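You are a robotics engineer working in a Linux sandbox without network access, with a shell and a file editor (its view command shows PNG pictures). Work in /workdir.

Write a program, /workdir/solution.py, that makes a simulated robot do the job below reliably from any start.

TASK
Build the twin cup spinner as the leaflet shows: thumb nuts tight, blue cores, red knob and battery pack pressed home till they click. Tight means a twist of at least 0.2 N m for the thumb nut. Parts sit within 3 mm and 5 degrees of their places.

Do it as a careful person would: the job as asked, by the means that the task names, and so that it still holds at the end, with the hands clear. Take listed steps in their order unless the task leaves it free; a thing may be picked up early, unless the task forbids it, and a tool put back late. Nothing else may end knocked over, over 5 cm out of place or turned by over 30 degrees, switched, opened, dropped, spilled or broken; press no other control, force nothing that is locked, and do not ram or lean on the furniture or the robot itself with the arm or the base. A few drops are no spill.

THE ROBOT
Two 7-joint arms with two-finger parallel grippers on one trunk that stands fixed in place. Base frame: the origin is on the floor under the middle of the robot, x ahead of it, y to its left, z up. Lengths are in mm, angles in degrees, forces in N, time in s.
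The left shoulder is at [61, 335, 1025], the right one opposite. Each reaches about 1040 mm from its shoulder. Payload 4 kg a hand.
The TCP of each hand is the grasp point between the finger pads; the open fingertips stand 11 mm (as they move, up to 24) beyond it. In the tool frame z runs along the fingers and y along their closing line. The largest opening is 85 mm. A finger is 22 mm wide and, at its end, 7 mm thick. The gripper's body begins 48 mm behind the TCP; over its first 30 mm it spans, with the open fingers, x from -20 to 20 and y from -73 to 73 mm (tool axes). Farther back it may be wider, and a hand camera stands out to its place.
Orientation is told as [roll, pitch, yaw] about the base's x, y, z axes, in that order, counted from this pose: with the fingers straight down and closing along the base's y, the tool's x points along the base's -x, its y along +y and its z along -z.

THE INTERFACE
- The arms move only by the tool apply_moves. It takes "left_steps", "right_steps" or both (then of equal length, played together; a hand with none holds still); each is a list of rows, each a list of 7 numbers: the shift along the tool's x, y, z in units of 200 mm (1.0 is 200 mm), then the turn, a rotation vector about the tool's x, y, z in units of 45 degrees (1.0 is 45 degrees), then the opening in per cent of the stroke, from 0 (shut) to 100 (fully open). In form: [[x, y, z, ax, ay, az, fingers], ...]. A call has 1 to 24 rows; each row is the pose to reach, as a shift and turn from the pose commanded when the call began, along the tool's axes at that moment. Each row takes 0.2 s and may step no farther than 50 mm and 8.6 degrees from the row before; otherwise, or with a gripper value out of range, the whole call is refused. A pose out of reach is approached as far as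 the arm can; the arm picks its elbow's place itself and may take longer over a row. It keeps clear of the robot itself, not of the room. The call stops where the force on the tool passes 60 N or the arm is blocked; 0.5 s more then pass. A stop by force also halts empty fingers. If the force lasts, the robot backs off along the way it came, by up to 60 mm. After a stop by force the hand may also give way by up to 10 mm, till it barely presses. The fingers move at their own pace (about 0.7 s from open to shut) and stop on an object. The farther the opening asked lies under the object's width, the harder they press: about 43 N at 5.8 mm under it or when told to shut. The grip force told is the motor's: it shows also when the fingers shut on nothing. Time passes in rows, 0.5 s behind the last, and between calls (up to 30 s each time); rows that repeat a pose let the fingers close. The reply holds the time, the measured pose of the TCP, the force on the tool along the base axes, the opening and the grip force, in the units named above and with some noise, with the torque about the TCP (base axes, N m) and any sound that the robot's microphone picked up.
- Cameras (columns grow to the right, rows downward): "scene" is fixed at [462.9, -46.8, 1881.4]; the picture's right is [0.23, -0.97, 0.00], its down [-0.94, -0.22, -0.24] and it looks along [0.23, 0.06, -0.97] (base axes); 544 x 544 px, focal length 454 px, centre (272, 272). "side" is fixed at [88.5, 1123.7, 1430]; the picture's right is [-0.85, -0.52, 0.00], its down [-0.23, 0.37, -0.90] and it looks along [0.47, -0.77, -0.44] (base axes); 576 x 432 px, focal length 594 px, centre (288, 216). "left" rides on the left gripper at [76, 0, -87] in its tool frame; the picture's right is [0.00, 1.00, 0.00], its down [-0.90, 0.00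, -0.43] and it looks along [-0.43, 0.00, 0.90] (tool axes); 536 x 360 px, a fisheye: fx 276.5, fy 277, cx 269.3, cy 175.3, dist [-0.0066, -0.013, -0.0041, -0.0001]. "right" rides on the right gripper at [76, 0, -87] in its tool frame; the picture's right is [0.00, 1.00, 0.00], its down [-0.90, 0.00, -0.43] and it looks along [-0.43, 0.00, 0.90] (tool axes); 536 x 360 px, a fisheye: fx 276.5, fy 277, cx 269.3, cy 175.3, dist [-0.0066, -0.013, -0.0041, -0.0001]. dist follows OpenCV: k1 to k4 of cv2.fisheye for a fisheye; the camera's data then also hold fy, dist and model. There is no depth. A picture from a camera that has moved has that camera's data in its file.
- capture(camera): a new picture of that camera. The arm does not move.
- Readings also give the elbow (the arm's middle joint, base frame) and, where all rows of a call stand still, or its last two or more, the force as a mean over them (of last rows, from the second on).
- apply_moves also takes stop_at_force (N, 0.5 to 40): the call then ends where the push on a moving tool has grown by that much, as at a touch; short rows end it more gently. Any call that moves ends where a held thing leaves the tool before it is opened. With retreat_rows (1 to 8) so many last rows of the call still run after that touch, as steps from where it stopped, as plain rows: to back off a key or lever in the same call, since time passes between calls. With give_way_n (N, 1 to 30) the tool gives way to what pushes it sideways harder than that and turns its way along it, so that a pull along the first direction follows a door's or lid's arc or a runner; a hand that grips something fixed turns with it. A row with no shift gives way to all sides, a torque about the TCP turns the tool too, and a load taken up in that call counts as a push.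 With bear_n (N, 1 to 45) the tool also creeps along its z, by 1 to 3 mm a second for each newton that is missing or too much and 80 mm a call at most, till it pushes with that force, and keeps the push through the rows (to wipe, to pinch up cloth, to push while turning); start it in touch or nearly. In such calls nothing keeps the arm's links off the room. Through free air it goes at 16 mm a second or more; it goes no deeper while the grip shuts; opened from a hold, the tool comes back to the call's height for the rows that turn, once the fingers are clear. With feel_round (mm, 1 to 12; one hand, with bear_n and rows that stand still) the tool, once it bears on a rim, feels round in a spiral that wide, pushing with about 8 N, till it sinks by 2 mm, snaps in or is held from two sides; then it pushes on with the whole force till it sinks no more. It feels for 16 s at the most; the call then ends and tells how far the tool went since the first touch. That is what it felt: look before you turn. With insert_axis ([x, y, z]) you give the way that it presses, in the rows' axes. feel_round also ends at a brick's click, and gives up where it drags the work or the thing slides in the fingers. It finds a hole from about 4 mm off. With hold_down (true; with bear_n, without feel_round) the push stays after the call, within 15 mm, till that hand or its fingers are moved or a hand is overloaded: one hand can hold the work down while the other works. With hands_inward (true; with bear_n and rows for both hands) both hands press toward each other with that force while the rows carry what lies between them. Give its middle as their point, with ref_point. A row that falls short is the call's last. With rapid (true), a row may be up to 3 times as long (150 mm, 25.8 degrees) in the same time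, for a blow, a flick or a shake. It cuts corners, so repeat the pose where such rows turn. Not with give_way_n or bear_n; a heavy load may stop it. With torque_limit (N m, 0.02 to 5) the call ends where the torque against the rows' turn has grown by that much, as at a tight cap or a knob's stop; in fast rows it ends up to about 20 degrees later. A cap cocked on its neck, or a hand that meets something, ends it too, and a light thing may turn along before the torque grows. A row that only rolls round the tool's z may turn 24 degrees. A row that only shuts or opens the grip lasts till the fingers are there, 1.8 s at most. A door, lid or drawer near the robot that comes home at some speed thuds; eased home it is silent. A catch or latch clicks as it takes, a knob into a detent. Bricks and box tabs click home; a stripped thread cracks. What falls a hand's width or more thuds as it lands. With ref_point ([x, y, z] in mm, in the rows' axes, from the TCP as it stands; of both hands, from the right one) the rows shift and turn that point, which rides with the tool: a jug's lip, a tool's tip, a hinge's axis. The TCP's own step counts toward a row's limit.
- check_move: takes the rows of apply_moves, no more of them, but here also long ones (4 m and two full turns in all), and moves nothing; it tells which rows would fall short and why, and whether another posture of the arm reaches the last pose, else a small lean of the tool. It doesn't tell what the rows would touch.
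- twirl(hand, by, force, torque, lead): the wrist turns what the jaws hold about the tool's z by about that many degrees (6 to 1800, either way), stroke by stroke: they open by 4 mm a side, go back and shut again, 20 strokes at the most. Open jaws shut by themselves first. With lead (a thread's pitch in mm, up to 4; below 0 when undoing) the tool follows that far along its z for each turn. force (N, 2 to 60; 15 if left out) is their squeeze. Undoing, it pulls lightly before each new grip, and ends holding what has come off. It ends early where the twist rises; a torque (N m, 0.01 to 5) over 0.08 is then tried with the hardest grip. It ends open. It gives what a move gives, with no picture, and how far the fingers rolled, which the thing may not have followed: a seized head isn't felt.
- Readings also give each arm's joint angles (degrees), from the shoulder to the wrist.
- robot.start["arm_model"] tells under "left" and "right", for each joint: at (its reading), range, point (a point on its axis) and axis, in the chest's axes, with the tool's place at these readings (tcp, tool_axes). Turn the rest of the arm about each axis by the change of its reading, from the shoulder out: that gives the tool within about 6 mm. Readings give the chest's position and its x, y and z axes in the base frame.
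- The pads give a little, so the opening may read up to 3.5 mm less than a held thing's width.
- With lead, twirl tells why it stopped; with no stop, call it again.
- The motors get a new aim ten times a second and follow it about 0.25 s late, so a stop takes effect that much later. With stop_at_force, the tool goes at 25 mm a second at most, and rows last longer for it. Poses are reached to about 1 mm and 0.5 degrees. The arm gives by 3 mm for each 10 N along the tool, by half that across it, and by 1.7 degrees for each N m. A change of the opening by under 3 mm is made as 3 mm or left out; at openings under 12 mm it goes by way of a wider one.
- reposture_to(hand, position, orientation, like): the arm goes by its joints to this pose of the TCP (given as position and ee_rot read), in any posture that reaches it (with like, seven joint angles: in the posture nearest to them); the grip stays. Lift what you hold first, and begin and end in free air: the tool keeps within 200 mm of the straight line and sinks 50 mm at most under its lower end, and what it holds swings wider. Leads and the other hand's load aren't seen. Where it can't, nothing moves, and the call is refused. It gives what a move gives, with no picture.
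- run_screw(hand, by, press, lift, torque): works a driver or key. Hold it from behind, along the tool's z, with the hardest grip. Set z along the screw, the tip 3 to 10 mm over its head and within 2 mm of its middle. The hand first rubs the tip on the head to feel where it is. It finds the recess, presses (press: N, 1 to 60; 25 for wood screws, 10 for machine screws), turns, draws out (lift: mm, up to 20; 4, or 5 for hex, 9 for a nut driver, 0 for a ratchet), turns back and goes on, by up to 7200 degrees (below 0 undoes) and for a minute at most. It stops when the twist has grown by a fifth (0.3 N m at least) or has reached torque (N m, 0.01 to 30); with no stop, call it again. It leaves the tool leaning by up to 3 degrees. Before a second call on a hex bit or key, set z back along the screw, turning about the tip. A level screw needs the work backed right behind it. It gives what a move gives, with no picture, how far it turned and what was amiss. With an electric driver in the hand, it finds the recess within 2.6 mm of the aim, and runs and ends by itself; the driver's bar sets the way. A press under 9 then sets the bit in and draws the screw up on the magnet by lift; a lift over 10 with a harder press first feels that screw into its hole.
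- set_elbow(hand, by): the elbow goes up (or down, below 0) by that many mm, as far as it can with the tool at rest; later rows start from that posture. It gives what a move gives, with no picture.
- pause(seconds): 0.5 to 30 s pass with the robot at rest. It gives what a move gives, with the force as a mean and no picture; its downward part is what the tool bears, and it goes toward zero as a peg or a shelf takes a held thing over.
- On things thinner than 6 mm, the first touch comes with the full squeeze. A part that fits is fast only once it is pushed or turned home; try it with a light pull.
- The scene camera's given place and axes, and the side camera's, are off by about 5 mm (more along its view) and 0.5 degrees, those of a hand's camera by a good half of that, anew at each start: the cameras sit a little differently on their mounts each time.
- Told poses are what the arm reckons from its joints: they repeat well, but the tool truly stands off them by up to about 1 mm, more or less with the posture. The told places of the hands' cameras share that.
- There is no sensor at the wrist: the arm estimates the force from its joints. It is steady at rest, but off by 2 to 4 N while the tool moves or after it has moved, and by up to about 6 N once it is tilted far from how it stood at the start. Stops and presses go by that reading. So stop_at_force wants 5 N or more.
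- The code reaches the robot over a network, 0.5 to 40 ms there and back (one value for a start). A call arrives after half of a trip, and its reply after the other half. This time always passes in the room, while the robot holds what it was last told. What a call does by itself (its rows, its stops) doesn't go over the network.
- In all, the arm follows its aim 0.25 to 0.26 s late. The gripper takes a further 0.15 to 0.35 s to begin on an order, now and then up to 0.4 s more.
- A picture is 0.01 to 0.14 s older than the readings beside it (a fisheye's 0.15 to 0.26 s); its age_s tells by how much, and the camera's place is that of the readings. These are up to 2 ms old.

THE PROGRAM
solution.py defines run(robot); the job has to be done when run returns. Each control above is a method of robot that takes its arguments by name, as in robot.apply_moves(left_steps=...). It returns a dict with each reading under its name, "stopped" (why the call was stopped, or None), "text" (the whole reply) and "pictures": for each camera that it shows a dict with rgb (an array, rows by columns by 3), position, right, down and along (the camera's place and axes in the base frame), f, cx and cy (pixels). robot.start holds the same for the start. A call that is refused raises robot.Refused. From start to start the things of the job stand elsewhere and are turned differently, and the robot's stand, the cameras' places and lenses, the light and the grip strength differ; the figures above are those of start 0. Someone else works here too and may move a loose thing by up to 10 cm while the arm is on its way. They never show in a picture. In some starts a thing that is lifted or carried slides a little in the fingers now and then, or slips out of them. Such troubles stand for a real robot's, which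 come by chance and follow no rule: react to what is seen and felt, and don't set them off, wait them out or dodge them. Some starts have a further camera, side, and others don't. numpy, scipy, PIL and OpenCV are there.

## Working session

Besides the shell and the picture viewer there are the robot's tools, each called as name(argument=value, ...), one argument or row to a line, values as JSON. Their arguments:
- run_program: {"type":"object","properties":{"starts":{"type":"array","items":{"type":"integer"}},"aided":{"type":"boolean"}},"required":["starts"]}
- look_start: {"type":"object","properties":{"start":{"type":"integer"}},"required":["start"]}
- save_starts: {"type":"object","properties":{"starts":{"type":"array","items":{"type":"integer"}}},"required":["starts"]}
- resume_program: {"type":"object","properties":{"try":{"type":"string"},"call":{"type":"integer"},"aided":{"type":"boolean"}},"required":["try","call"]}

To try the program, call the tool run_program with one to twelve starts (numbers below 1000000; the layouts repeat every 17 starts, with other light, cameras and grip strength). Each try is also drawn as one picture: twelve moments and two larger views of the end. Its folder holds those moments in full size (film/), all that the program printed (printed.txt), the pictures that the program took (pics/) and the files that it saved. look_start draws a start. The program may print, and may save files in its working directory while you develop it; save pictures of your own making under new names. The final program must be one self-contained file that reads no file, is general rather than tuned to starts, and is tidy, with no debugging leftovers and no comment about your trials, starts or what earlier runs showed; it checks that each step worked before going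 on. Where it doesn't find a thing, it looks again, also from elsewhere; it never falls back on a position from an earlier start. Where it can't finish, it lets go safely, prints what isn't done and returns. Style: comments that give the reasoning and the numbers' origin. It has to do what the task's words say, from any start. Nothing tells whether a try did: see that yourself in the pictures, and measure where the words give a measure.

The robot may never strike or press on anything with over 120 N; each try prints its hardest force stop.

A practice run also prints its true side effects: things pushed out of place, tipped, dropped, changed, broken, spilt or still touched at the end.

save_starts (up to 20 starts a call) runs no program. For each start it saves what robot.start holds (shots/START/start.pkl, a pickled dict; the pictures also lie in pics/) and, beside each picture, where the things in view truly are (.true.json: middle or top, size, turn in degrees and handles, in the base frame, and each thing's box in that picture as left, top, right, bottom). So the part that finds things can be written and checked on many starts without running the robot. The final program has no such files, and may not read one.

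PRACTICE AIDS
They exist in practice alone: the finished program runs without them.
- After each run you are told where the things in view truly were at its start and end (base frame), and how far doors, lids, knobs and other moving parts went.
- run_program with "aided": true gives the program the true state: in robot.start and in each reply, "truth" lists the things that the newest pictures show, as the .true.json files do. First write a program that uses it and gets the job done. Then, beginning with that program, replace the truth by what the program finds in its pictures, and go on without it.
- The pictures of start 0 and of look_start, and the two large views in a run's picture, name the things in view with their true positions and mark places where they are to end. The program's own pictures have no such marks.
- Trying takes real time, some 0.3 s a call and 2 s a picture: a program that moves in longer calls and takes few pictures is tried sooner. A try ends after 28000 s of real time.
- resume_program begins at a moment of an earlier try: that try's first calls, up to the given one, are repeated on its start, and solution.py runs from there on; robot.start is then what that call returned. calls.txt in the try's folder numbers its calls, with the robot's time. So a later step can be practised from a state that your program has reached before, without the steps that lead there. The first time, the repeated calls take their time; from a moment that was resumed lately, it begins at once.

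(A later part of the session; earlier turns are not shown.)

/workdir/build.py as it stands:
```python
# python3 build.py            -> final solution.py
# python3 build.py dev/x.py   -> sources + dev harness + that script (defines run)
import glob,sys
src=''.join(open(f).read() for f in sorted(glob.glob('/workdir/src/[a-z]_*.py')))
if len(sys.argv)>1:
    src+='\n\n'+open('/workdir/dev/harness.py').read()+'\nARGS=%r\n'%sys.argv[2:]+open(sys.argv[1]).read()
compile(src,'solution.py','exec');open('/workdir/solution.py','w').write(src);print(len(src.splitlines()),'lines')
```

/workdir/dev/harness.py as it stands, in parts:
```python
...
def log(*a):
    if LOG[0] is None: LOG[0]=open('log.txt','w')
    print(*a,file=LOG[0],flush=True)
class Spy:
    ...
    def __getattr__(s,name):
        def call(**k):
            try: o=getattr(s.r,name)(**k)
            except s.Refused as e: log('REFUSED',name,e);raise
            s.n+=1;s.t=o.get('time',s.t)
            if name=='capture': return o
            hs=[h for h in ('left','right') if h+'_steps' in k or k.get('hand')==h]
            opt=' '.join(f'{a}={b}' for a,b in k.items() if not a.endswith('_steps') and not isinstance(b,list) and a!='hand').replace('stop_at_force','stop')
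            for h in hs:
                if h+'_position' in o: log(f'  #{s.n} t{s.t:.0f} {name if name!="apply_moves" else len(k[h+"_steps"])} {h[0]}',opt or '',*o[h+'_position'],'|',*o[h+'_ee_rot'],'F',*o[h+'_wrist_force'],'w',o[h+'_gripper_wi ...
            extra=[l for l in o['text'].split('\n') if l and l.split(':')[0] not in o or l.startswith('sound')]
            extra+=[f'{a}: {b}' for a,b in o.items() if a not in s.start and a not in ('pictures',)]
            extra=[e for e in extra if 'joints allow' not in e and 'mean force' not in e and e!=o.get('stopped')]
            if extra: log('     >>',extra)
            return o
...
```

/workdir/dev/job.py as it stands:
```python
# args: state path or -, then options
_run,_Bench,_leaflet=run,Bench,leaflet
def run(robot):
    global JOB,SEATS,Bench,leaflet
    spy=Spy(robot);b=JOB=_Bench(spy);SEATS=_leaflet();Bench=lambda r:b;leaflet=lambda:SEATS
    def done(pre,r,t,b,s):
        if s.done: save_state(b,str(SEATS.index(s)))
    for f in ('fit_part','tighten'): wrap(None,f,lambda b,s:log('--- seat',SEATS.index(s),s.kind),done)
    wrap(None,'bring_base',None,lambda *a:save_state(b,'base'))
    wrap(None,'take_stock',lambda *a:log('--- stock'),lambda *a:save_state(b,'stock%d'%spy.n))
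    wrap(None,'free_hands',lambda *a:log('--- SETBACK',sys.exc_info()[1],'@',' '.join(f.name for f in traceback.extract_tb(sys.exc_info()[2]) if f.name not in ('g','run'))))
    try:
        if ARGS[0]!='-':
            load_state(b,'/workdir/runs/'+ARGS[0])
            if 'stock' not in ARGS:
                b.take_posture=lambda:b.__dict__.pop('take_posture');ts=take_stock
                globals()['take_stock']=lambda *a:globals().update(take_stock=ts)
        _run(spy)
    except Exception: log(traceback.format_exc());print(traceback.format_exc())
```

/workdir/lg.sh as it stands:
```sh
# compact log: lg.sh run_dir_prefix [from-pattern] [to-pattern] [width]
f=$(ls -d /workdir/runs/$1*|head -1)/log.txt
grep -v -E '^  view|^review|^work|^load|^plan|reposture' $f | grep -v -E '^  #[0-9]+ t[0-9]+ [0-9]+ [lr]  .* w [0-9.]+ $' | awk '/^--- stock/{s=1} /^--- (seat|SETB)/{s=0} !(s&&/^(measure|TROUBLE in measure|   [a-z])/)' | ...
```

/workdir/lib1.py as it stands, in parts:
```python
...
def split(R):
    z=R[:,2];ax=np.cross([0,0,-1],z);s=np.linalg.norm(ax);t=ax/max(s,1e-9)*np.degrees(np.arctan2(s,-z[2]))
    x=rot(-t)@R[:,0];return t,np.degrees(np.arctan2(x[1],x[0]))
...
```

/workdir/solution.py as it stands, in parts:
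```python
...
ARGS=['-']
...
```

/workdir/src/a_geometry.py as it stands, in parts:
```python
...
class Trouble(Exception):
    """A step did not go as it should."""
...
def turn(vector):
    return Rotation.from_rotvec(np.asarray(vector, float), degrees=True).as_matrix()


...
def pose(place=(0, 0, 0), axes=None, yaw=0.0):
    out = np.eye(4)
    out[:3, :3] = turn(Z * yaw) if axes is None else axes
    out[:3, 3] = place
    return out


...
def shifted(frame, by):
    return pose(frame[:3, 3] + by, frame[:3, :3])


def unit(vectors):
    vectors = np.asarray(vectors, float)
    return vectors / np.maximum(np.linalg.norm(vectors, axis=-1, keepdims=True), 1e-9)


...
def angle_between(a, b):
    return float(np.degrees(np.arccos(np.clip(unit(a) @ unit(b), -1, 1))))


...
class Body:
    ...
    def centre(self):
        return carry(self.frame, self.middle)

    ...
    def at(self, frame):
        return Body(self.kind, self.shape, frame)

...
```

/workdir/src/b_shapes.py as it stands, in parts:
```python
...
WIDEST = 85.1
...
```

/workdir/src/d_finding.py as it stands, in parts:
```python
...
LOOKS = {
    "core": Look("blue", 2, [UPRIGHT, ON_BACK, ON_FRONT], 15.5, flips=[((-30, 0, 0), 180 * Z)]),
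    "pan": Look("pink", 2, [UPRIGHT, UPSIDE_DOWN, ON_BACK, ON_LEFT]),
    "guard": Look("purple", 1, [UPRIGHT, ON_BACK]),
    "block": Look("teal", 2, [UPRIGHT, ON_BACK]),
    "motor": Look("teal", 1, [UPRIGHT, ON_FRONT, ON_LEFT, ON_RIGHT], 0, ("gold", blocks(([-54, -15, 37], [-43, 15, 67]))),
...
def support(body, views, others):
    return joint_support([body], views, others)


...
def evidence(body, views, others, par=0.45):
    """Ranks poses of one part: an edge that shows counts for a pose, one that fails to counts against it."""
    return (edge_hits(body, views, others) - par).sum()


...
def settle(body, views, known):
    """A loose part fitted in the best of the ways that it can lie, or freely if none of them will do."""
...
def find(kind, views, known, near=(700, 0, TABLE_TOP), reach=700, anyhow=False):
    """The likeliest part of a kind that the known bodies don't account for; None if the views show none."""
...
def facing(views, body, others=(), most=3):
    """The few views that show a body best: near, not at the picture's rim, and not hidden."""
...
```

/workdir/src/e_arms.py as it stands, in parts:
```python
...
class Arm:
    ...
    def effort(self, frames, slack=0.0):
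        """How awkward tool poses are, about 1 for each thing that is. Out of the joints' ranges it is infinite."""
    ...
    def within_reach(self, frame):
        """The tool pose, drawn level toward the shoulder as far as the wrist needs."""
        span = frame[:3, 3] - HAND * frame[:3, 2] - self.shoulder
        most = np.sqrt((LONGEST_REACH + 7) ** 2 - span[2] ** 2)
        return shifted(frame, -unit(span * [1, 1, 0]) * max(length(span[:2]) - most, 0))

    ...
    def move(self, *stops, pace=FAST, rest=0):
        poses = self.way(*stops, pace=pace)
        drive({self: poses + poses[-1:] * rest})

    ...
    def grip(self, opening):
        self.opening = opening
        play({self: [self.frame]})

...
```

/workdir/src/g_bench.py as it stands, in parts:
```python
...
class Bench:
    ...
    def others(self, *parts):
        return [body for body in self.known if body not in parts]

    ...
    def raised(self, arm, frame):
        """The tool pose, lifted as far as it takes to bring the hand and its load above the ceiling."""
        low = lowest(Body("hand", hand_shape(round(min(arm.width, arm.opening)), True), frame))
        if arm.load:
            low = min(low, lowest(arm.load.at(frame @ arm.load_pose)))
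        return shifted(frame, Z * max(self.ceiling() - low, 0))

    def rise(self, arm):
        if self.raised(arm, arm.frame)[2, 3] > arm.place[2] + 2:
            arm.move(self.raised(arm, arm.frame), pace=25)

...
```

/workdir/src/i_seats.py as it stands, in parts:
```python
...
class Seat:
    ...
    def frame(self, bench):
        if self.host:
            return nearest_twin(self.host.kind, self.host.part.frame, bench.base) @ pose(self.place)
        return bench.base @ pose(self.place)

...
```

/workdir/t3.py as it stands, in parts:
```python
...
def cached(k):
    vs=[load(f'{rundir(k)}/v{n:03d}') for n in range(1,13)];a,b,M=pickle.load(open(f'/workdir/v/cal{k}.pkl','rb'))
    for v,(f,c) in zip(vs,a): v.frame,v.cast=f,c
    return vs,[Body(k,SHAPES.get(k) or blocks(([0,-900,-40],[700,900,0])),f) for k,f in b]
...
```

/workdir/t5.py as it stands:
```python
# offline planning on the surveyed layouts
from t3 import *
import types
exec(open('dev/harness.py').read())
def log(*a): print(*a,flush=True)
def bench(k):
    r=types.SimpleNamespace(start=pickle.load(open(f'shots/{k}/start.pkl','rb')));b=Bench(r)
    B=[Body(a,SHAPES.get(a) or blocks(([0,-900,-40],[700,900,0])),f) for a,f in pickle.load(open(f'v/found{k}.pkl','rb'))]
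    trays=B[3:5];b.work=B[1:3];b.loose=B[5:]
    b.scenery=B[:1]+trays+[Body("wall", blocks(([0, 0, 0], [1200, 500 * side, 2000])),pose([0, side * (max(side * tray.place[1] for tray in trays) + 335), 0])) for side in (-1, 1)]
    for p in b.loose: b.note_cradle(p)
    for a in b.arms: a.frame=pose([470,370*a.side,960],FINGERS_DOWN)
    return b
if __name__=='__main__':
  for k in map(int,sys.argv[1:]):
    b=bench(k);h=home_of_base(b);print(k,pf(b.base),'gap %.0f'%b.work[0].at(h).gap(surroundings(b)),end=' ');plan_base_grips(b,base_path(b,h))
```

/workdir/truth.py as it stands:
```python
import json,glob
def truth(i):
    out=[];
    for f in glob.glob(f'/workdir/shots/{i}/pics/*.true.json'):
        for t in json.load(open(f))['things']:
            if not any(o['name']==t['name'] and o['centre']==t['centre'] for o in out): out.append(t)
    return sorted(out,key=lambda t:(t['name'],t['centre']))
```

```bash
cd /workdir && cat t4.py; sed -n 12,40p t3.py; cat off.py | head -30
```

```text
from t3 import *
def report(k,kinds=None):
    vs,known=cached(k);T=truth(k);t=time.time();out=str(k)
    for kind,look in LOOKS.items():
        for n in range(look.count):
            b=find(kind,vs,known)
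            if b is None: out+=f' | {kind} NONE';continue
            s=support(b,facing(vs,b,known),known);known.append(b);tt=[np.array(x['centre'])-b.centre for x in T if kind in x['name'].split()[-1]]
            e=min(tt,key=length) if tt else None;tilt=angle_between(b.frame[:3,2],Z)
            if (tt and length(e)<3.2 or kind in ('nut','knob','battery')) and s>.66 and tilt<1 and (kind not in ('arbor','core','gear') or b.frame[1,0]<0): continue
            out+=' | %s %s yaw %.0f tilt %.0f sup %.2f'%(kind,('err %.0f %.0f %.0f'%tuple(e)) if tt and length(e)<15 else b.centre.round().astype(int),bearing(b.frame[:3,0]),tilt,s)
    pickle.dump([(b.kind,b.frame) for b in known],open(f'v/found{k}.pkl','wb'));print(out,'%.0fs'%(time.time()-t),flush=True)
if __name__=='__main__':
    for k in map(int,sys.argv[1:]): report(k)
    vs=V[0]+V[1];table=find_table(vs);work,s=find_base(vs,table);trays=find_boards('tray',2,vs,table)
    known=[table]+work+trays
    M=calibrate(V,[work]+[[t] for t in trays],known)
    pickle.dump(([(v.frame,v.cast) for v in vs],[(b.kind,b.frame) for b in known],M),open(f'v/cal{k}.pkl','wb'))
    return vs,known,s,M
def cached(k):
    vs=[load(f'{rundir(k)}/v{n:03d}') for n in range(1,13)];a,b,M=pickle.load(open(f'/workdir/v/cal{k}.pkl','rb'))
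    for v,(f,c) in zip(vs,a): v.frame,v.cast=f,c
    return vs,[Body(k,SHAPES.get(k) or blocks(([0,-900,-40],[700,900,0])),f) for k,f in b]
if __name__=='__main__':
  for k in map(int,sys.argv[1:]):
    t=time.time();vs,known,s,M=survey(k);T=[x for x in truth(k) if 'base' in x['name']][0]
    print(k,'front',known[0].place[0],'base err',known[1].place[:2]-T['centre'][:2],round(wrapped(bearing(known[1].frame[:3,0])-T['yaw']),1),'%.2f'%s,[(*b.place[:2].round().tolist(),round(bearing(b.frame[:3,0])),round(support(b,facing(vs,b,most=6),known),2).item()) for b in known[3:]],'%.0fs'%(time.time()-t))
# offline helpers on top of the real sources
import glob,pickle
for f in sorted(glob.glob('/workdir/src/[a-y]_*.py')): exec(compile(open(f).read(),f,'exec'))
np.set_printoptions(precision=2,suppress=True,linewidth=200)
def load(f):
    c,p,R,*w=pickle.load(open(glob.glob(f+'*.pkl')[0],'rb'));w=w[0] if w else 85
    v=View(c,np.eye(4),Body('hand',hand_shape(round(w)),pose(p,R)),(0.,0.));v.raw=c['rgb'];return v
def draw(view,bodies,others=None,s=3,box=None,gam=0.8):
    im=(255*(np.clip(view.rgb if not hasattr(view,'raw') else view.raw,0,255)[:,:,::-1]/255.)**gam).astype(np.uint8)
    im=cv2.resize(im,None,fx=s,fy=s,interpolation=cv2.INTER_CUBIC)
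    for b in bodies:
        if not len(b.shape.edges): continue
        o=Outline(view,b,bodies if others is None else others,2)
        if not len(o.points): continue
        off,w=o.match(1.5)
        for p,f,q in zip(o.pixels,off,w):
            cv2.circle(im,tuple(int(x) for x in (p+.5)*s*4),3,(0,255,0) if abs(f)<.7 and q>.4 else (0,0,255),-1,cv2.LINE_AA,2)
    if box is not None: im=im[max(0,int(box[1]*s)):int(box[3]*s),max(0,int(box[0]*s)):int(box[2]*s)]
    return im
def tile(ims,cols,dst='/workdir/v/a.png'):
    h=max(i.shape[0] for i in ims);w=max(i.shape[1] for i in ims)
    ims=[np.pad(i,((0,h-i.shape[0]),(0,w-i.shape[1]),(0,0))) for i in ims]
    while len(ims)%cols: ims.append(ims[0]*0)
    cv2.imwrite(dst,np.vstack([np.hstack(ims[i:i+cols]) for i in range(0,len(ims),cols)]))
```

```bash
cd /workdir && export OMP_NUM_THREADS=1; cat > t20.py <<'E'
from t5 import *
for k in map(int,sys.argv[1:]):
    b=bench(k);vs,_=cached(k)
    for p in [p for p in b.loose if p.kind in('nut','knob') and angle_between(p.frame[:3,2],Z)>20]:
        known=b.others(p);out=[]
        for _ in range(3):
            q=find(p.kind,vs,known,near=p.centre,reach=40);f=facing(vs,q,known)
            r=settle(q.at(q.frame@LOOKS[p.kind].flips[0]),f,known)
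            out.append('%.0f e%.0f s%.2f / %.0f e%.0f s%.2f'%(angle_between(q.frame[:3,2],Z),evidence(q,f,known),support(q,f,known),angle_between(r.frame[:3,2],Z),evidence(r,f,known),support(r,f,known)))
        print(k,p.kind,p.centre.round(),' | '.join(out),flush=True)
E
(python3 t20.py 2 4 6 > /tmp/a.txt & python3 t20.py 9 12 14 16 > /tmp/b.txt; wait); cat /tmp/a.txt /tmp/b.txt
```

```text
2 nut [531. 426. 751.] 43 e91 s0.86 / 137 e82 s0.79 | 43 e91 s0.85 / 137 e84 s0.79 | 43 e91 s0.85 / 137 e84 s0.79
4 nut [546. 269. 751.] 44 e138 s0.91 / 137 e114 s0.79 | 44 e138 s0.91 / 137 e116 s0.78 | 44 e137 s0.91 / 137 e113 s0.79
6 knob [ 541. -216.  754.] 32 e89 s0.80 / 141 e62 s0.66 | 39 e89 s0.79 / 141 e64 s0.66 | 38 e89 s0.79 / 141 e64 s0.67
6 nut [539. 181. 750.] 38 e90 s0.86 / 142 e62 s0.67 | 38 e90 s0.86 / 142 e64 s0.68 | 38 e89 s0.86 / 142 e62 s0.67
9 knob [529. -61. 752.] 24 e88 s0.88 / 151 e60 s0.69 | 24 e88 s0.88 / 151 e59 s0.69 | 24 e90 s0.88 / 151 e61 s0.70
9 nut [550. 382. 751.] 44 e114 s0.89 / 136 e101 s0.81 | 44 e113 s0.89 / 136 e100 s0.82 | 44 e111 s0.89 / 136 e101 s0.82
9 nut [561. 599. 754.] 42 e77 s0.85 / 139 e60 s0.74 | 42 e74 s0.86 / 139 e60 s0.74 | 41 e80 s0.85 / 139 e60 s0.74
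12 knob [ 533. -261.  752.] 23 e97 s0.89 / 153 e64 s0.70 | 23 e96 s0.89 / 153 e62 s0.69 | 21 e97 s0.89 / 153 e63 s0.69
14 knob [ 531. -326.  753.] 26 e66 s0.78 / 153 e48 s0.66 | 21 e65 s0.78 / 153 e48 s0.67 | 21 e65 s0.79 / 153 e48 s0.67
16 nut [537. 531. 751.] 43 e87 s0.88 / 137 e71 s0.77 | 41 e84 s0.87 / 137 e71 s0.78 | 43 e86 s0.88 / 137 e71 s0.78
```

```bash
cd /workdir && cat > dev/drop.py <<'E'
# forced drops, to practise the recovery
DROPS={24:['pan','nut','gear','battery'],25:['block','bar','core','knob'],26:['arbor','nut','motor','guard']}.get(int(os.getcwd().split('start')[-1]),[]) if 'drop' in ARGS else []
_fetch=fetch
def fetch(bench,seat):
    plan=_fetch(bench,seat)
    if seat.kind in DROPS:
        DROPS.remove(seat.kind);arm=plan.arm;bench.rise(arm)
        goal=bench.raised(arm,plan.goal@plan.grip);f=shifted(arm.frame,unit(goal[:3,3]-arm.place)*60)
        if seat.kind in('block','guard','motor','nut','knob','battery'):
            f=min((f@pose(axes=turn(Y*a)) for a in (30,-30)),key=lambda g:float(arm.effort(g,7)))
        arm.move(arm.within_reach(f));log('DEV DROP',seat.kind,arm.place)
        arm.grip(min(arm.width+20,WIDEST));arm.grip(0)
        raise Trouble('dev drop')
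    return plan
E
cat dev/drop.py dev/job.py > dev/job_drop.py; python3 build.py dev/job_drop.py - drop; mkdir -p bak/src_034; cp src/*.py bak/src_034/
```

```text
2487 lines
```

run_program(
  starts=[24,25,26],
)

```text
start 24: the program ran to its end; ended at 2251 s after 1047 calls; force stops 0; side effects: none; picture: runs/034_start24/film.png
truly, at the start (base frame, mm): spinner base middle [706.0, 86.0, 790.0], turned -154.0 degrees; pink drip pan middle [640.0, 467.0, 757.0], turned -83.0 degrees; bearing block middle [763.0, -130.0, 778.0], turned -90.0 degrees; clamp bar middle [763.0, -230.0, 762.0], turned -90.0 degrees; white arbor middle [801.0, 421.0, 771.0], turned -106.0 degrees; yellow gear middle [628.0, -137.0, 796.0], turned 93.0 degrees; pink drip pan middle [655.0, 338.0, 757.0], turned -83.0 degrees; bearing block middle [763.0, -180.0, 778.0], turned -90.0 degrees; clamp bar middle [763.0, -277.0, 762.0], turned -90.0 degrees; white arbor middle [856.0, 427.0, 771.0], turned -106.0 degrees; yellow gear middle [628.0, -202.0, 796.0], turned 93.0 degrees; spinner motor middle [604.0, -369.0, 791.0], turned 124.0 degrees; gear guard middle [765.0, -335.0, 801.0], turned -90.0 degrees; blue cup core middle [720.0, 472.0, 792.0], turned 118.0 degrees; blue cup core middle [734.0, 353.0, 792.0], turned 117.0 degrees; thumb nut middle [572.0, 485.0, 755.0], turned -83.0 degrees
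truly, at the end (base frame, mm): spinner base middle [599.0, 73.0, 790.0], turned -89.0 degrees; pink drip pan middle [553.0, 176.0, 765.0], turned -89.0 degrees; bearing block middle [599.0, 28.0, 786.0], turned -89.0 degrees; clamp bar middle [598.0, 108.0, 820.0], turned -89.0 degrees; white arbor middle [553.0, 95.0, 808.0], turned 1.0 degrees; yellow gear middle [554.0, -2.0, 807.0], turned 1.0 degrees; pink drip pan middle [642.0, 177.0, 765.0], turned -90.0 degrees; bearing block middle [598.0, 108.0, 786.0], turned -89.0 degrees; clamp bar middle [599.0, 29.0, 820.0], turned -89.0 degrees; white arbor middle [643.0, 97.0, 808.0], turned 1.0 degrees; yellow gear middle [644.0, -1.0, 807.0], turned 1.0 degrees; spinner motor middle [604.0, -369.0, 791.0], turned 124.0 degrees; gear guard middle [828.0, -419.0, 793.0], turned -90.0 degrees; blue cup core middle [552.0, 197.0, 808.0], turned 1.0 degrees; blue cup core middle [642.0, 199.0, 808.0], turned 3.0 degrees; thumb nut middle [522.0, 107.0, 831.0], turned -151.0 degrees
Setback: dev drop
Setback: the nut is not where it was seen
Setback: dev drop
Setback: dev drop
Setback: dev drop
Setback: an arm fell short of a pose
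Setback: a move was stopped: stopped in row 4 (right hand): the arm was blocked (upper arm on something outside); the commanded pose is now the measured one
Setback: the battery is not where it was seen
Setback: the battery did not click
Setback: the battery did not click
Setback: the battery is not seen in its place
Not done: battery, motor, knob, guard

start 25: the program ran to its end; ended at 809 s after 499 calls; force stops 0; side effects: none; picture: runs/034_start25/film.png
truly, at the start (base frame, mm): spinner base middle [711.0, 35.0, 790.0], turned -94.0 degrees; pink drip pan middle [583.0, 456.0, 757.0], turned 93.0 degrees; bearing block middle [764.0, -175.0, 778.0], turned -90.0 degrees; clamp bar middle [764.0, -275.0, 762.0], turned -90.0 degrees; white arbor middle [783.0, 355.0, 771.0], turned -120.0 degrees; yellow gear middle [629.0, -182.0, 796.0], turned 93.0 degrees; pink drip pan middle [628.0, 290.0, 757.0], turned -90.0 degrees; bearing block middle [764.0, -225.0, 778.0], turned -90.0 degrees; clamp bar middle [764.0, -322.0, 762.0], turned -90.0 degrees; white arbor middle [838.0, 355.0, 771.0], turned -117.0 degrees; yellow gear middle [629.0, -247.0, 796.0], turned 92.0 degrees; spinner motor middle [607.0, -399.0, 791.0], turned 89.0 degrees; gear guard middle [766.0, -380.0, 801.0], turned -90.0 degrees; blue cup core middle [708.0, 415.0, 792.0], turned 155.0 degrees; blue cup core middle [708.0, 295.0, 792.0], turned 136.0 degrees; thumb nut middle [560.0, 216.0, 749.0], turned -145.0 degrees
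truly, at the end (base frame, mm): spinner base middle [603.0, 27.0, 790.0], turned -90.0 degrees; pink drip pan middle [648.0, 132.0, 765.0], turned 89.0 degrees; bearing block middle [602.0, -18.0, 786.0], turned -90.0 degrees; clamp bar middle [737.0, -210.0, 755.0], turned -139.0 degrees; white arbor middle [558.0, 51.0, 808.0], turned 0.0 degrees; yellow gear middle [629.0, -182.0, 796.0], turned 99.0 degrees; pink drip pan middle [558.0, 132.0, 765.0], turned -90.0 degrees; bearing block middle [603.0, 62.0, 786.0], turned -90.0 degrees; clamp bar middle [603.0, 62.0, 820.0], turned -90.0 degrees; white arbor middle [648.0, 50.0, 808.0], turned 0.0 degrees; yellow gear middle [629.0, -247.0, 796.0], turned 98.0 degrees; spinner motor middle [607.0, -399.0, 791.0], turned 89.0 degrees; gear guard middle [759.0, -481.0, 793.0], turned -60.0 degrees; blue cup core middle [708.0, 415.0, 792.0], turned -14.0 degrees; blue cup core middle [708.0, 295.0, 792.0], turned 9.0 degrees; thumb nut middle [560.0, 216.0, 749.0], turned -145.0 degrees
Setback: dev drop
Setback: no grip on the block serves
Setback: dev drop
Setback: no grip on the bar serves
Setback: no grip on the bar serves
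Setback: no grip on the bar serves
Setback: no grip on the bar serves
Setback: no grip on the bar serves
Setback: no grip on the bar serves
Setback: no grip on the bar serves
Not done: bar, nut, nut, nut, nut, gear, gear, core, core, battery, motor, knob, guard

start 26: the program ran to its end; ended at 1675 s after 825 calls; force stops 0; side effects: none; picture: runs/034_start26/film.png
truly, at the start (base frame, mm): spinner base middle [724.0, 125.0, 790.0], turned -91.0 degrees; pink drip pan middle [634.0, 528.0, 757.0], turned -85.0 degrees; bearing block middle [763.0, -80.0, 778.0], turned -90.0 degrees; clamp bar middle [763.0, -180.0, 762.0], turned -90.0 degrees; white arbor middle [794.0, 476.0, 771.0], turned -112.0 degrees; yellow gear middle [628.0, -87.0, 796.0], turned 94.0 degrees; pink drip pan middle [645.0, 398.0, 757.0], turned -85.0 degrees; bearing block middle [763.0, -130.0, 778.0], turned -90.0 degrees; clamp bar middle [763.0, -227.0, 762.0], turned -90.0 degrees; white arbor middle [849.0, 481.0, 771.0], turned -109.0 degrees; yellow gear middle [628.0, -152.0, 796.0], turned 94.0 degrees; spinner motor middle [548.0, -310.0, 791.0], turned 120.0 degrees; gear guard middle [765.0, -285.0, 801.0], turned -90.0 degrees; blue cup core middle [715.0, 530.0, 792.0], turned -175.0 degrees; blue cup core middle [725.0, 410.0, 792.0], turned -174.0 degrees; thumb nut middle [561.0, 594.0, 751.0], turned 96.0 degrees
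truly, at the end (base frame, mm): spinner base middle [600.0, 131.0, 790.0], turned -89.0 degrees; pink drip pan middle [553.0, 233.0, 765.0], turned -89.0 degrees; bearing block middle [600.0, 86.0, 786.0], turned -89.0 degrees; clamp bar middle [600.0, 166.0, 820.0], turned -89.0 degrees; white arbor middle [645.0, 154.0, 808.0], turned 1.0 degrees; yellow gear middle [646.0, 56.0, 807.0], turned 0.0 degrees; pink drip pan middle [643.0, 236.0, 765.0], turned -89.0 degrees; bearing block middle [599.0, 166.0, 786.0], turned -89.0 degrees; clamp bar middle [600.0, 86.0, 820.0], turned -89.0 degrees; white arbor middle [555.0, 153.0, 808.0], turned 0.0 degrees; yellow gear middle [556.0, 55.0, 807.0], turned 0.0 degrees; spinner motor middle [601.0, 31.0, 799.0], turned -89.0 degrees; gear guard middle [601.0, 55.0, 809.0], turned -89.0 degrees; blue cup core middle [554.0, 254.0, 808.0], turned 167.0 degrees; blue cup core middle [643.0, 255.0, 808.0], turned 2.0 degrees; thumb nut middle [676.0, 87.0, 831.0], turned -21.0 degrees
Setback: dev drop
Setback: dev drop
Setback: dev drop
Setback: dev drop
The spinner is built.
```

```bash
cd /workdir; sh lg.sh 034_start24 "seat 16" XXXX 220 | head -150
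```

```text
--- seat 16 battery
 #744 t1694 6 l stop=10 544.7 -240.0 773.9 | 0.0 45.2 84.1 F -1.3 0.8 -0.1 w 61.0 
 #752 t1710 11 l stop=6 698.0 -144.2 779.1 | -0.6 -44.4 0.3 F -0.2 -0.9 2.7 w 48.1 
 #762 t1728 6 r stop=10 709.4 -145.8 784.8 | 0.4 0.0 180.0 F 1.1 -0.5 1.6 w 62.2 
DEV DROP battery [ 656.5 -118.8 905.3]
 >> ['heard: thud']
TROUBLE in fit_part dev drop
--- SETBACK dev drop @ build fit_part fetch
--- stock
survey 4s base [598.6 73.45 755.3 ] y-89.2 t0.1 
=== STATE stock797 call 797 t 1767 real 3562
--- seat 16 battery
 >> ['the right upper arm leant on something, up to 28 N: ']
 >> ['the right upper arm leant on something, up to 57 N: ', 'hardest press of base, trunk or arm so far: 57 N']
TROUBLE in fit_part an arm fell short of a pose
--- SETBACK an arm fell short of a pose @ build fit_part fetch fetch take travel drive
 >> ['the right upper arm leant on something, up to 58 N: ', 'hardest press of base, trunk or arm so far: 57 N']
 #801 t1800 11 r 684.9 -173.0 899.8 | -24.4 46.9 -152.9 F 2.0 -0.9 -0.1 w 85.1 row 2: the arm was blocked (upper arm on something outside)
 >> ['the right upper arm leant on something, up to 70 N: ', 'hardest press of base, trunk or arm so far: 69 N', 'stops so far: 1']
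 >> ['hardest press of base, trunk or arm so far: 69 N', 'stops so far: 1']
 >> ['hardest press of base, trunk or arm so far: 69 N', 'stops so far: 1']
--- stock
 >> ['hardest press of base, trunk or arm so far: 69 N', 'stops so far: 1']
 >> ['hardest press of base, trunk or arm so far: 69 N', 'stops so far: 1']
 >> ['hardest press of base, trunk or arm so far: 69 N', 'stops so far: 1']
 >> ['hardest press of base, trunk or arm so far: 69 N', 'stops so far: 1']
 >> ['hardest press of base, trunk or arm so far: 69 N', 'stops so far: 1']
 >> ['hardest press of base, trunk or arm so far: 69 N', 'stops so far: 1']
 >> ['hardest press of base, trunk or arm so far: 69 N', 'stops so far: 1']
 >> ['hardest press of base, trunk or arm so far: 69 N', 'stops so far: 1']
 >> ['hardest press of base, trunk or arm so far: 69 N', 'stops so far: 1']
 >> ['hardest press of base, trunk or arm so far: 69 N', 'stops so far: 1']
 >> ['hardest press of base, trunk or arm so far: 69 N', 'stops so far: 1']
 >> ['hardest press of base, trunk or arm so far: 69 N', 'stops so far: 1']
 >> ['hardest press of base, trunk or arm so far: 69 N', 'stops so far: 1']
survey 0s base [598.3 73.35 755.3 ] y-89.1 t0.1 
=== STATE stock828 call 828 t 1828 real 3689
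--- seat 16 battery
 >> ['hardest press of base, trunk or arm so far: 69 N', 'stops so far: 1']
 #831 t1861 8 r 687.9 -171.8 873.3 | -21.5 47.8 -150.4 F 1.3 0.1 0.4 w 54.4 row 4: the arm was blocked (upper arm on something outside)
 >> ['the right upper arm leant on something, up to 79 N: ', 'hardest press of base, trunk or arm so far: 78 N', 'stops so far: 2']
TROUBLE in fit_part a move was stopped: row 4: the arm was blocked (upper arm on something outside)
--- SETBACK a move was stopped: row 4: the arm was blocked (upper arm on something outside) @ build fit_part fetch fetch take move drive
 >> ['hardest press of base, trunk or arm so far: 78 N', 'stops so far: 2']
 >> ['hardest press of base, trunk or arm so far: 78 N', 'stops so far: 2']
 #834 t1865 7 r stop=15 673.6 -195.0 895.3 | -21.4 47.8 -150.5 F 0.8 0.1 -0.7 w 54.4 
 >> ['hardest press of base, trunk or arm so far: 78 N', 'stops so far: 2']
 >> ['hardest press of base, trunk or arm so far: 78 N', 'stops so far: 2']
 >> ['hardest press of base, trunk or arm so far: 78 N', 'stops so far: 2']
 >> ['hardest press of base, trunk or arm so far: 78 N', 'stops so far: 2']
--- stock
 >> ['hardest press of base, trunk or arm so far: 78 N', 'stops so far: 2']
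 >> ['hardest press of base, trunk or arm so far: 78 N', 'stops so far: 2']
 >> ['hardest press of base, trunk or arm so far: 78 N', 'stops so far: 2']
 >> ['hardest press of base, trunk or arm so far: 78 N', 'stops so far: 2']
 >> ['hardest press of base, trunk or arm so far: 78 N', 'stops so far: 2']
 >> ['hardest press of base, trunk or arm so far: 78 N', 'stops so far: 2']
 >> ['hardest press of base, trunk or arm so far: 78 N', 'stops so far: 2']
 >> ['hardest press of base, trunk or arm so far: 78 N', 'stops so far: 2']
 >> ['hardest press of base, trunk or arm so far: 78 N', 'stops so far: 2']
 >> ['hardest press of base, trunk or arm so far: 78 N', 'stops so far: 2']
 >> ['hardest press of base, trunk or arm so far: 78 N', 'stops so far: 2']
 >> ['hardest press of base, trunk or arm so far: 78 N', 'stops so far: 2']
 >> ['hardest press of base, trunk or arm so far: 78 N', 'stops so far: 2']
survey 0s base [598.18 73.32 755.3 ] y-89.1 t0.1 
=== STATE stock862 call 862 t 1893 real 3817
--- seat 16 battery
 >> ['the right upper arm leant on something, up to 10 N: ', 'hardest press of base, trunk or arm so far: 78 N', 'stops so far: 2']
 >> ['the right upper arm leant on something, up to 19 N: ', 'hardest press of base, trunk or arm so far: 78 N', 'stops so far: 2']
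 >> ['the right upper arm leant on something, up to 22 N: ', 'hardest press of base, trunk or arm so far: 78 N', 'stops so far: 2']
 >> ['hardest press of base, trunk or arm so far: 78 N', 'stops so far: 2']
TROUBLE in review the battery is not where it was seen
TROUBLE in fit_part the battery is not where it was seen
--- SETBACK the battery is not where it was seen @ build fit_part fetch fetch take review doubt
 >> ['hardest press of base, trunk or arm so far: 78 N', 'stops so far: 2']
 >> ['hardest press of base, trunk or arm so far: 78 N', 'stops so far: 2']
 >> ['hardest press of base, trunk or arm so far: 78 N', 'stops so far: 2']
 >> ['hardest press of base, trunk or arm so far: 78 N', 'stops so far: 2']
--- stock
 >> ['hardest press of base, trunk or arm so far: 78 N', 'stops so far: 2']
 >> ['hardest press of base, trunk or arm so far: 78 N', 'stops so far: 2']
 >> ['hardest press of base, trunk or arm so far: 78 N', 'stops so far: 2']
 >> ['hardest press of base, trunk or arm so far: 78 N', 'stops so far: 2']
 >> ['hardest press of base, trunk or arm so far: 78 N', 'stops so far: 2']
 >> ['hardest press of base, trunk or arm so far: 78 N', 'stops so far: 2']
 >> ['hardest press of base, trunk or arm so far: 78 N', 'stops so far: 2']
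 >> ['hardest press of base, trunk or arm so far: 78 N', 'stops so far: 2']
 >> ['hardest press of base, trunk or arm so far: 78 N', 'stops so far: 2']
 >> ['hardest press of base, trunk or arm so far: 78 N', 'stops so far: 2']
 >> ['hardest press of base, trunk or arm so far: 78 N', 'stops so far: 2']
 >> ['hardest press of base, trunk or arm so far: 78 N', 'stops so far: 2']
 >> ['hardest press of base, trunk or arm so far: 78 N', 'stops so far: 2']
survey 3s base [598.28 73.36 755.3 ] y-89.1 t0.1 
=== STATE stock897 call 897 t 1961 real 3957
--- seat 16 battery
 >> ['hardest press of base, trunk or arm so far: 78 N', 'stops so far: 2']
 >> ['hardest press of base, trunk or arm so far: 78 N', 'stops so far: 2']
 >> ['hardest press of base, trunk or arm so far: 78 N', 'stops so far: 2']
 #903 t1995 6 l stop=10 702.2 -132.6 782.7 | 0.7 33.0 135.6 F -0.8 0.7 -0.8 w 54.0 
 >> ['hardest press of base, trunk or arm so far: 78 N', 'stops so far: 2']
 >> ['hardest press of base, trunk or arm so far: 78 N', 'stops so far: 2']
 >> ['hardest press of base, trunk or arm so far: 78 N', 'stops so far: 2']
 >> ['hardest press of base, trunk or arm so far: 78 N', 'stops so far: 2']
 >> ['hardest press of base, trunk or arm so far: 78 N', 'stops so far: 2']
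 >> ['hardest press of base, trunk or arm so far: 78 N', 'stops so far: 2']
 >> ['hardest press of base, trunk or arm so far: 78 N', 'stops so far: 2']
 #911 t2013 11 l stop=6 732.1 -73.9 776.0 | 0.5 -40.4 -90.3 F -2.8 -0.4 2.2 w 40.0 
 >> ['hardest press of base, trunk or arm so far: 78 N', 'stops so far: 2']
 >> ['hardest press of base, trunk or arm so far: 78 N', 'stops so far: 2']
 >> ['hardest press of base, trunk or arm so far: 78 N', 'stops so far: 2']
 >> ['hardest press of base, trunk or arm so far: 78 N', 'stops so far: 2']
 >> ['hardest press of base, trunk or arm so far: 78 N', 'stops so far: 2']
 >> ['hardest press of base, trunk or arm so far: 78 N', 'stops so far: 2']
 >> ['hardest press of base, trunk or arm so far: 78 N', 'stops so far: 2']
 >> ['hardest press of base, trunk or arm so far: 78 N', 'stops so far: 2']
 >> ['hardest press of base, trunk or arm so far: 78 N', 'stops so far: 2']
 #924 t2042 6 l stop=10 719.1 -83.7 777.3 | 0.0 -40.0 -0.1 F -0.3 0.5 -1.4 w 45.9 
 >> ['hardest press of base, trunk or arm so far: 78 N', 'stops so far: 2']
 >> ['hardest press of base, trunk or arm so far: 78 N', 'stops so far: 2']
 >> ['hardest press of base, trunk or arm so far: 78 N', 'stops so far: 2']
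 >> ['hardest press of base, trunk or arm so far: 78 N', 'stops so far: 2']
 >> ['hardest press of base, trunk or arm so far: 78 N', 'stops so far: 2']
 >> ['hardest press of base, trunk or arm so far: 78 N', 'stops so far: 2']
 >> ['hardest press of base, trunk or arm so far: 78 N', 'stops so far: 2']
 #932 t2059 11 l stop=6 708.2 -129.3 781.5 | 0.0 47.4 89.7 F -1.4 1.4 1.7 w 31.8 
 >> ['hardest press of base, trunk or arm so far: 78 N', 'stops so far: 2']
 >> ['hardest press of base, trunk or arm so far: 78 N', 'stops so far: 2']
 >> ['hardest press of base, trunk or arm so far: 78 N', 'stops so far: 2']
 >> ['hardest press of base, trunk or arm so far: 78 N', 'stops so far: 2']
 >> ['hardest press of base, trunk or arm so far: 78 N', 'stops so far: 2']
 >> ['hardest press of base, trunk or arm so far: 78 N', 'stops so far: 2']
 >> ['hardest press of base, trunk or arm so far: 78 N', 'stops so far: 2']
 #941 t2074 6 r stop=10 709.8 -143.9 784.6 | 0.0 0.0 179.8 F 2.9 -0.6 1.7 w 61.0 
 >> ['hardest press of base, trunk or arm so far: 78 N', 'stops so far: 2']
 >> ['hardest press of base, trunk or arm so far: 78 N', 'stops so far: 2']
 >> ['hardest press of base, trunk or arm so far: 78 N', 'stops so far: 2']
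 >> ['hardest press of base, trunk or arm so far: 78 N', 'stops so far: 2']
 >> ['hardest press of base, trunk or arm so far: 78 N', 'stops so far: 2']
 >> ['hardest press of base, trunk or arm so far: 78 N', 'stops so far: 2']
sight battery left 25.99 [0.04 0.19 0. ] [-0.38 0.29 -0.19]
 >> ['hardest press of base, trunk or arm so far: 78 N', 'stops so far: 2']
sight battery left 18.77 [0.32 0.09 0. ] [-0.09 0.07 0.14]
 >> ['hardest press of base, trunk or arm so far: 78 N', 'stops so far: 2']
 #951 t2089 10 r stop=8 533.9 -54.2 792.8 | 0.0 0.0 -89.4 F 1.2 0.6 0.2 w 48.1 
 >> ['hardest press of base, trunk or arm so far: 78 N', 'stops so far: 2']
measure battery left 0.01 [-0.27 0.12 0. ] [-0.08 -0.04 -0.06] 0.52/53
sight battery left 0.01 [-0.27 0.12 0. ] [-0.08 -0.04 -0.06]
 #953 t2092 8 r bear_n=22 534.1 -54.0 792.8 | -0.1 -0.1 -89.4 F -4.5 -3.2 19.8 w 48.1 
 >> ['hardest press of base, trunk or arm so far: 78 N', 'stops so far: 2']
 #954 t2094 8 r bear_n=33 534.1 -53.4 789.6 | 0.1 0.0 -89.4 F -7.5 -5.7 30.3 w 48.1 
```

View /workdir/runs/034_start24/film.png

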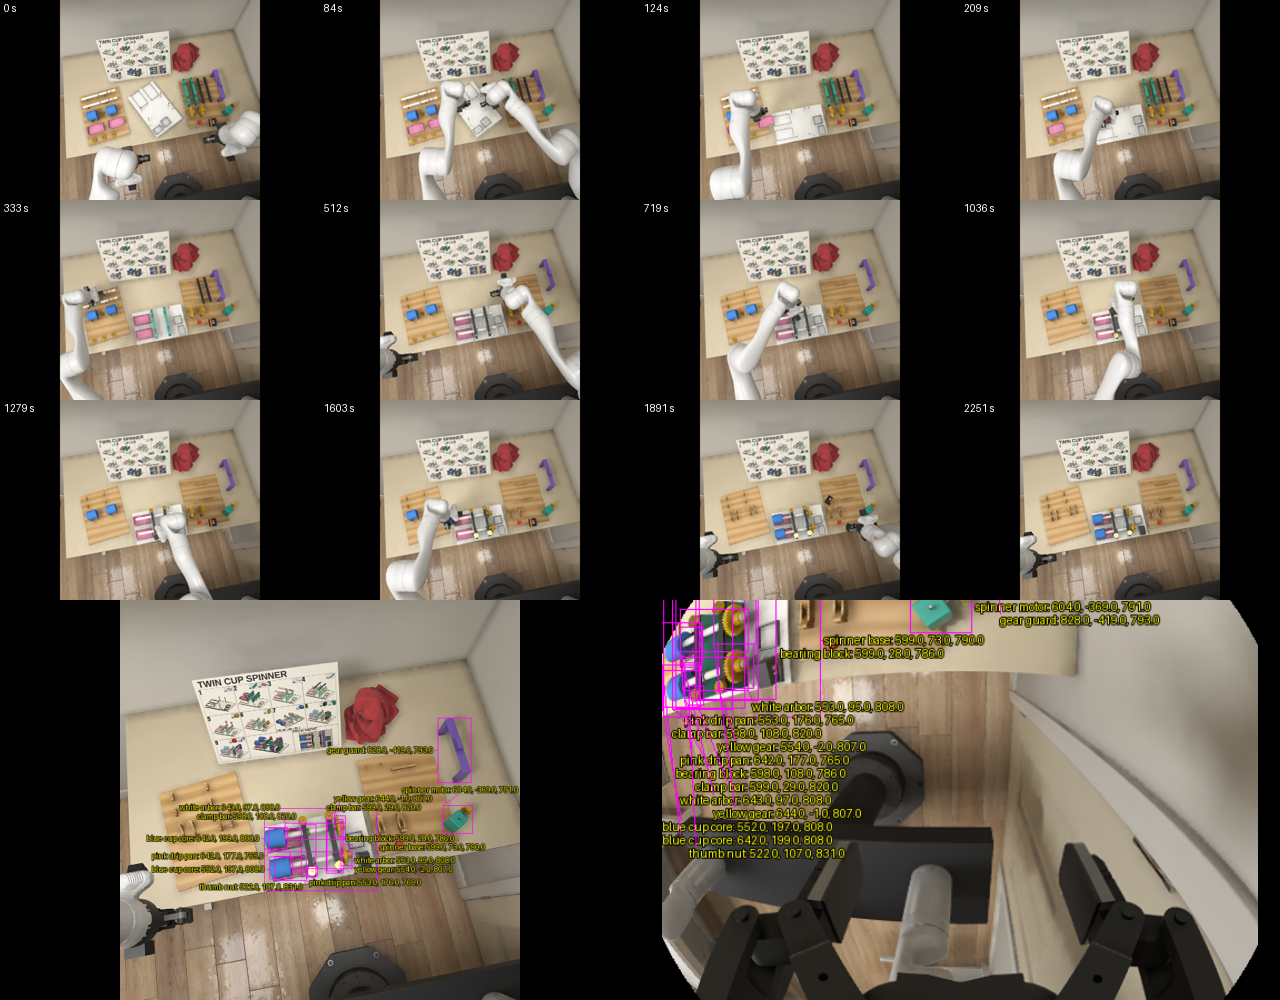

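```bash
cd /workdir && sed -i "s/extra=\[e for e in extra if 'joints allow' not in e/extra=[e for e in extra if 'so far' not in e and 'joints allow' not in e/" dev/harness.py; grep -v "so far.*so far\|^  view" runs/034_start24/log.txt | sed -n '/STATE stock797/,/--- stock/p' | grep -v "plan battery NONE" | cut -c1-250 | tail -22; grep -n -E "^ *(797|798|799|800|801|829|830|831)\b" runs/034_start24/calls.txt | cut -c1-300; grep -c "leant" runs/03*/log.txt; grep -h "^   battery" runs/034_start24/log.txt
```

```text
=== STATE stock797 call 797 t 1767 real 3562
--- seat 16 battery
plan battery right cost 1.7 w 39.6 open 54/48 at [ 4.83  1.29 20.  ] | lean 2 roll -45 far 686 | lean 2 roll -45 far 686 0.1s
plan battery right cost 9.7 w 47.6 open 62/56 at [ 1.53  0.   19.71] | lean 43 roll 39 far 550 | lean 50 roll 180 far 441 0.1s
plan battery right cost 0.9 w 47.6 open 62/56 at [-0.  0. 15.] | lean 0 roll 0 far 678 | lean 0 roll 91 far 555 0.0s
plan battery right cost 10.0 w 47.6 open 62/56 at [ 1.41  0.   19.59] | lean 47 roll -142 far 532 | lean 45 roll 90 far 672 0.5s
plan battery right cost 2.5 w 47.6 open 62/56 at [ 0.35  0.   19.03] | lean 10 roll 90 far 701 | lean 10 roll 91 far 529 0.5s
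plan battery right cost 9.6 w 47.6 open 55/56 at [ 1.29  0.   19.47] | lean 52 roll 37 far 516 | lean 40 roll 90 far 614 0.6s
plan battery right cost 0.9 w 47.6 open 62/56 at [ 0.  0. 15.] | lean 0 roll 90 far 550 | lean 0 roll 91 far 555 0.2s
plan battery right cost 9.9 w 47.6 open 62/56 at [ 1.41  0.   19.59] | lean 47 roll -142 far 532 | lean 45 roll 90 far 698 0.9s
plan battery left cost 3.1 w 31.8 open 46/37 at [ 0.   -1.37 17.24] | lean 20 roll -0 far 699 | lean 20 roll 1 far 534 0.3s
  #798 t1796 9 r  686.0 -175.3 901.0 | -23.9 47.1 -152.9 F 2.8 0.7 0.5 w 85.1 
     >> ['the right upper arm leant on something, up to 28 N: ']
  #799 t1797 2 r  686.7 -173.1 901.6 | -23.8 47.5 -152.7 F 2.0 -0.4 1.8 w 85.1 
     >> ['the right upper arm leant on something, up to 57 N: ', 'hardest press of base, trunk or arm so far: 57 N']
TROUBLE in fit_part an arm fell short of a pose
--- SETBACK an arm fell short of a pose @ build fit_part fetch fetch take travel drive
     >> ['the right upper arm leant on something, up to 58 N: ', 'hardest press of base, trunk or arm so far: 57 N']
  #801 t1800 11 r  684.9 -173.0 899.8 | -24.4 46.9 -152.9 F 2.0 -0.9 -0.1 w 85.1 stopped in row 2 (right hand): the arm was blocked (upper arm on something outside); the commanded pose is now the measured one
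  #802 t1800 reposture_to l  440.4 399.9 1174.7 | 0.1 0.3 179.9 F -0.7 0.4 -0.8 w 85.1 
  #803 t1805 reposture_to r  439.6 -400.0 1175.1 | 0.0 0.1 -179.9 F 3.6 -0.3 -1.6 w 85.1 
--- stock
797:797 1767.3 s capture
798:798 1795.8 s apply_moves
799:799 1796.7 s apply_moves
800:800 1798.2 s pause
801:801 1799.8 s apply_moves
829:829 1858.7 s apply_moves
830:830 1858.7 s capture
831:831 1861.0 s apply_moves
runs/030_start0/log.txt:0
runs/031_start0/log.txt:0
runs/032_start18/log.txt:0
runs/032_start20/log.txt:0
runs/032_start22/log.txt:0
runs/033_start19/log.txt:0
runs/033_start21/log.txt:0
runs/033_start23/log.txt:0
runs/034_start24/log.txt:8
runs/034_start25/log.txt:0
runs/034_start26/log.txt:0
   battery [ 542.63 -271.86  763.63] y-18.1 t90.0 
   battery [ 542.43 -271.71  763.64] y-23.8 t90.0 
   battery [ 542.2  -272.24  763.68] y-27.6 t90.0 
   battery [ 542.95 -272.01  764.04] y-51.8 t90.0 
   battery [ 542.14 -272.6   764.05] y-51.5 t90.0 
   battery [ 723.73 -126.71  769.51] y135.5 t89.9
   battery [ 723.65 -126.75  769.42] y135.7 t89.8
   battery [ 723.47 -126.44  769.39] y135.3 t89.9
   battery [ 695.67 -154.69  769.43] y136.7 t90.5
```

```bash
cd /workdir; cat sv.py; cat sv2.py
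```

```text
# show saved views with the model drawn: sv.py rundir n1 n2 .. [-s scale] [-b x0,y0,x1,y1] [-n]
from off import *
import sys
a=sys.argv[1:];s=2;box=None;plain=False;cols=2
if '-s' in a: i=a.index('-s');s=float(a[i+1]);del a[i:i+2]
if '-c' in a: i=a.index('-c');cols=int(a[i+1]);del a[i:i+2]
if '-b' in a: i=a.index('-b');box=list(map(int,a[i+1].split(',')));del a[i:i+2]
if '-n' in a: a.remove('-n');plain=True
def view(d,n):
    pic,p,R,w,m=pickle.load(open(glob.glob(f'/workdir/runs/{d}*/v{int(n):03d}.pkl')[0],'rb'))
    v=View(pic,m['mount'],Body('hand',hand_shape(round(w)),pose(p,R)),m['cast']);v.raw=pic['rgb']
    return v,[Body(k,SHAPES[k],f) for k,f in m['known'] if k in SHAPES]
if __name__=='__main__':
    ims=[]
    for n in a[1:]:
        v,B=view(a[0],n);ims.append(draw(v,[] if plain else B,None,s,box))
    tile(ims,min(cols,len(ims)))
# sv2.py run:view:kind[:index] ...  -> crops round that kind's believed place (plain | model)
from sv import *
ims=[]
for a in sys.argv[1:]:
    r,n,kind,*ix=a.split(':');v,B=view(r,n)
    P=sorted([p for p in B if p.kind==kind],key=lambda p:length(p.centre-v.hand.place));p=P[int(ix[0]) if ix else 0]
    c=v.project(p.centre);r=min(p.radius*277/length(p.centre-v.place)+22,170);s=200/r;c=np.clip(c,r,v.size-r)
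    print(a,'sup %.2f n %d colour %.2f'%(support(p,[v],B),len(edge_hits(p,[v],B)),colour_share(v,p,B)))
    for M in ([],[p]): ims.append(draw(v,M,B,s,(c[0]-r,c[1]-r,c[0]+r,c[1]+r)))
tile(ims,4)
```

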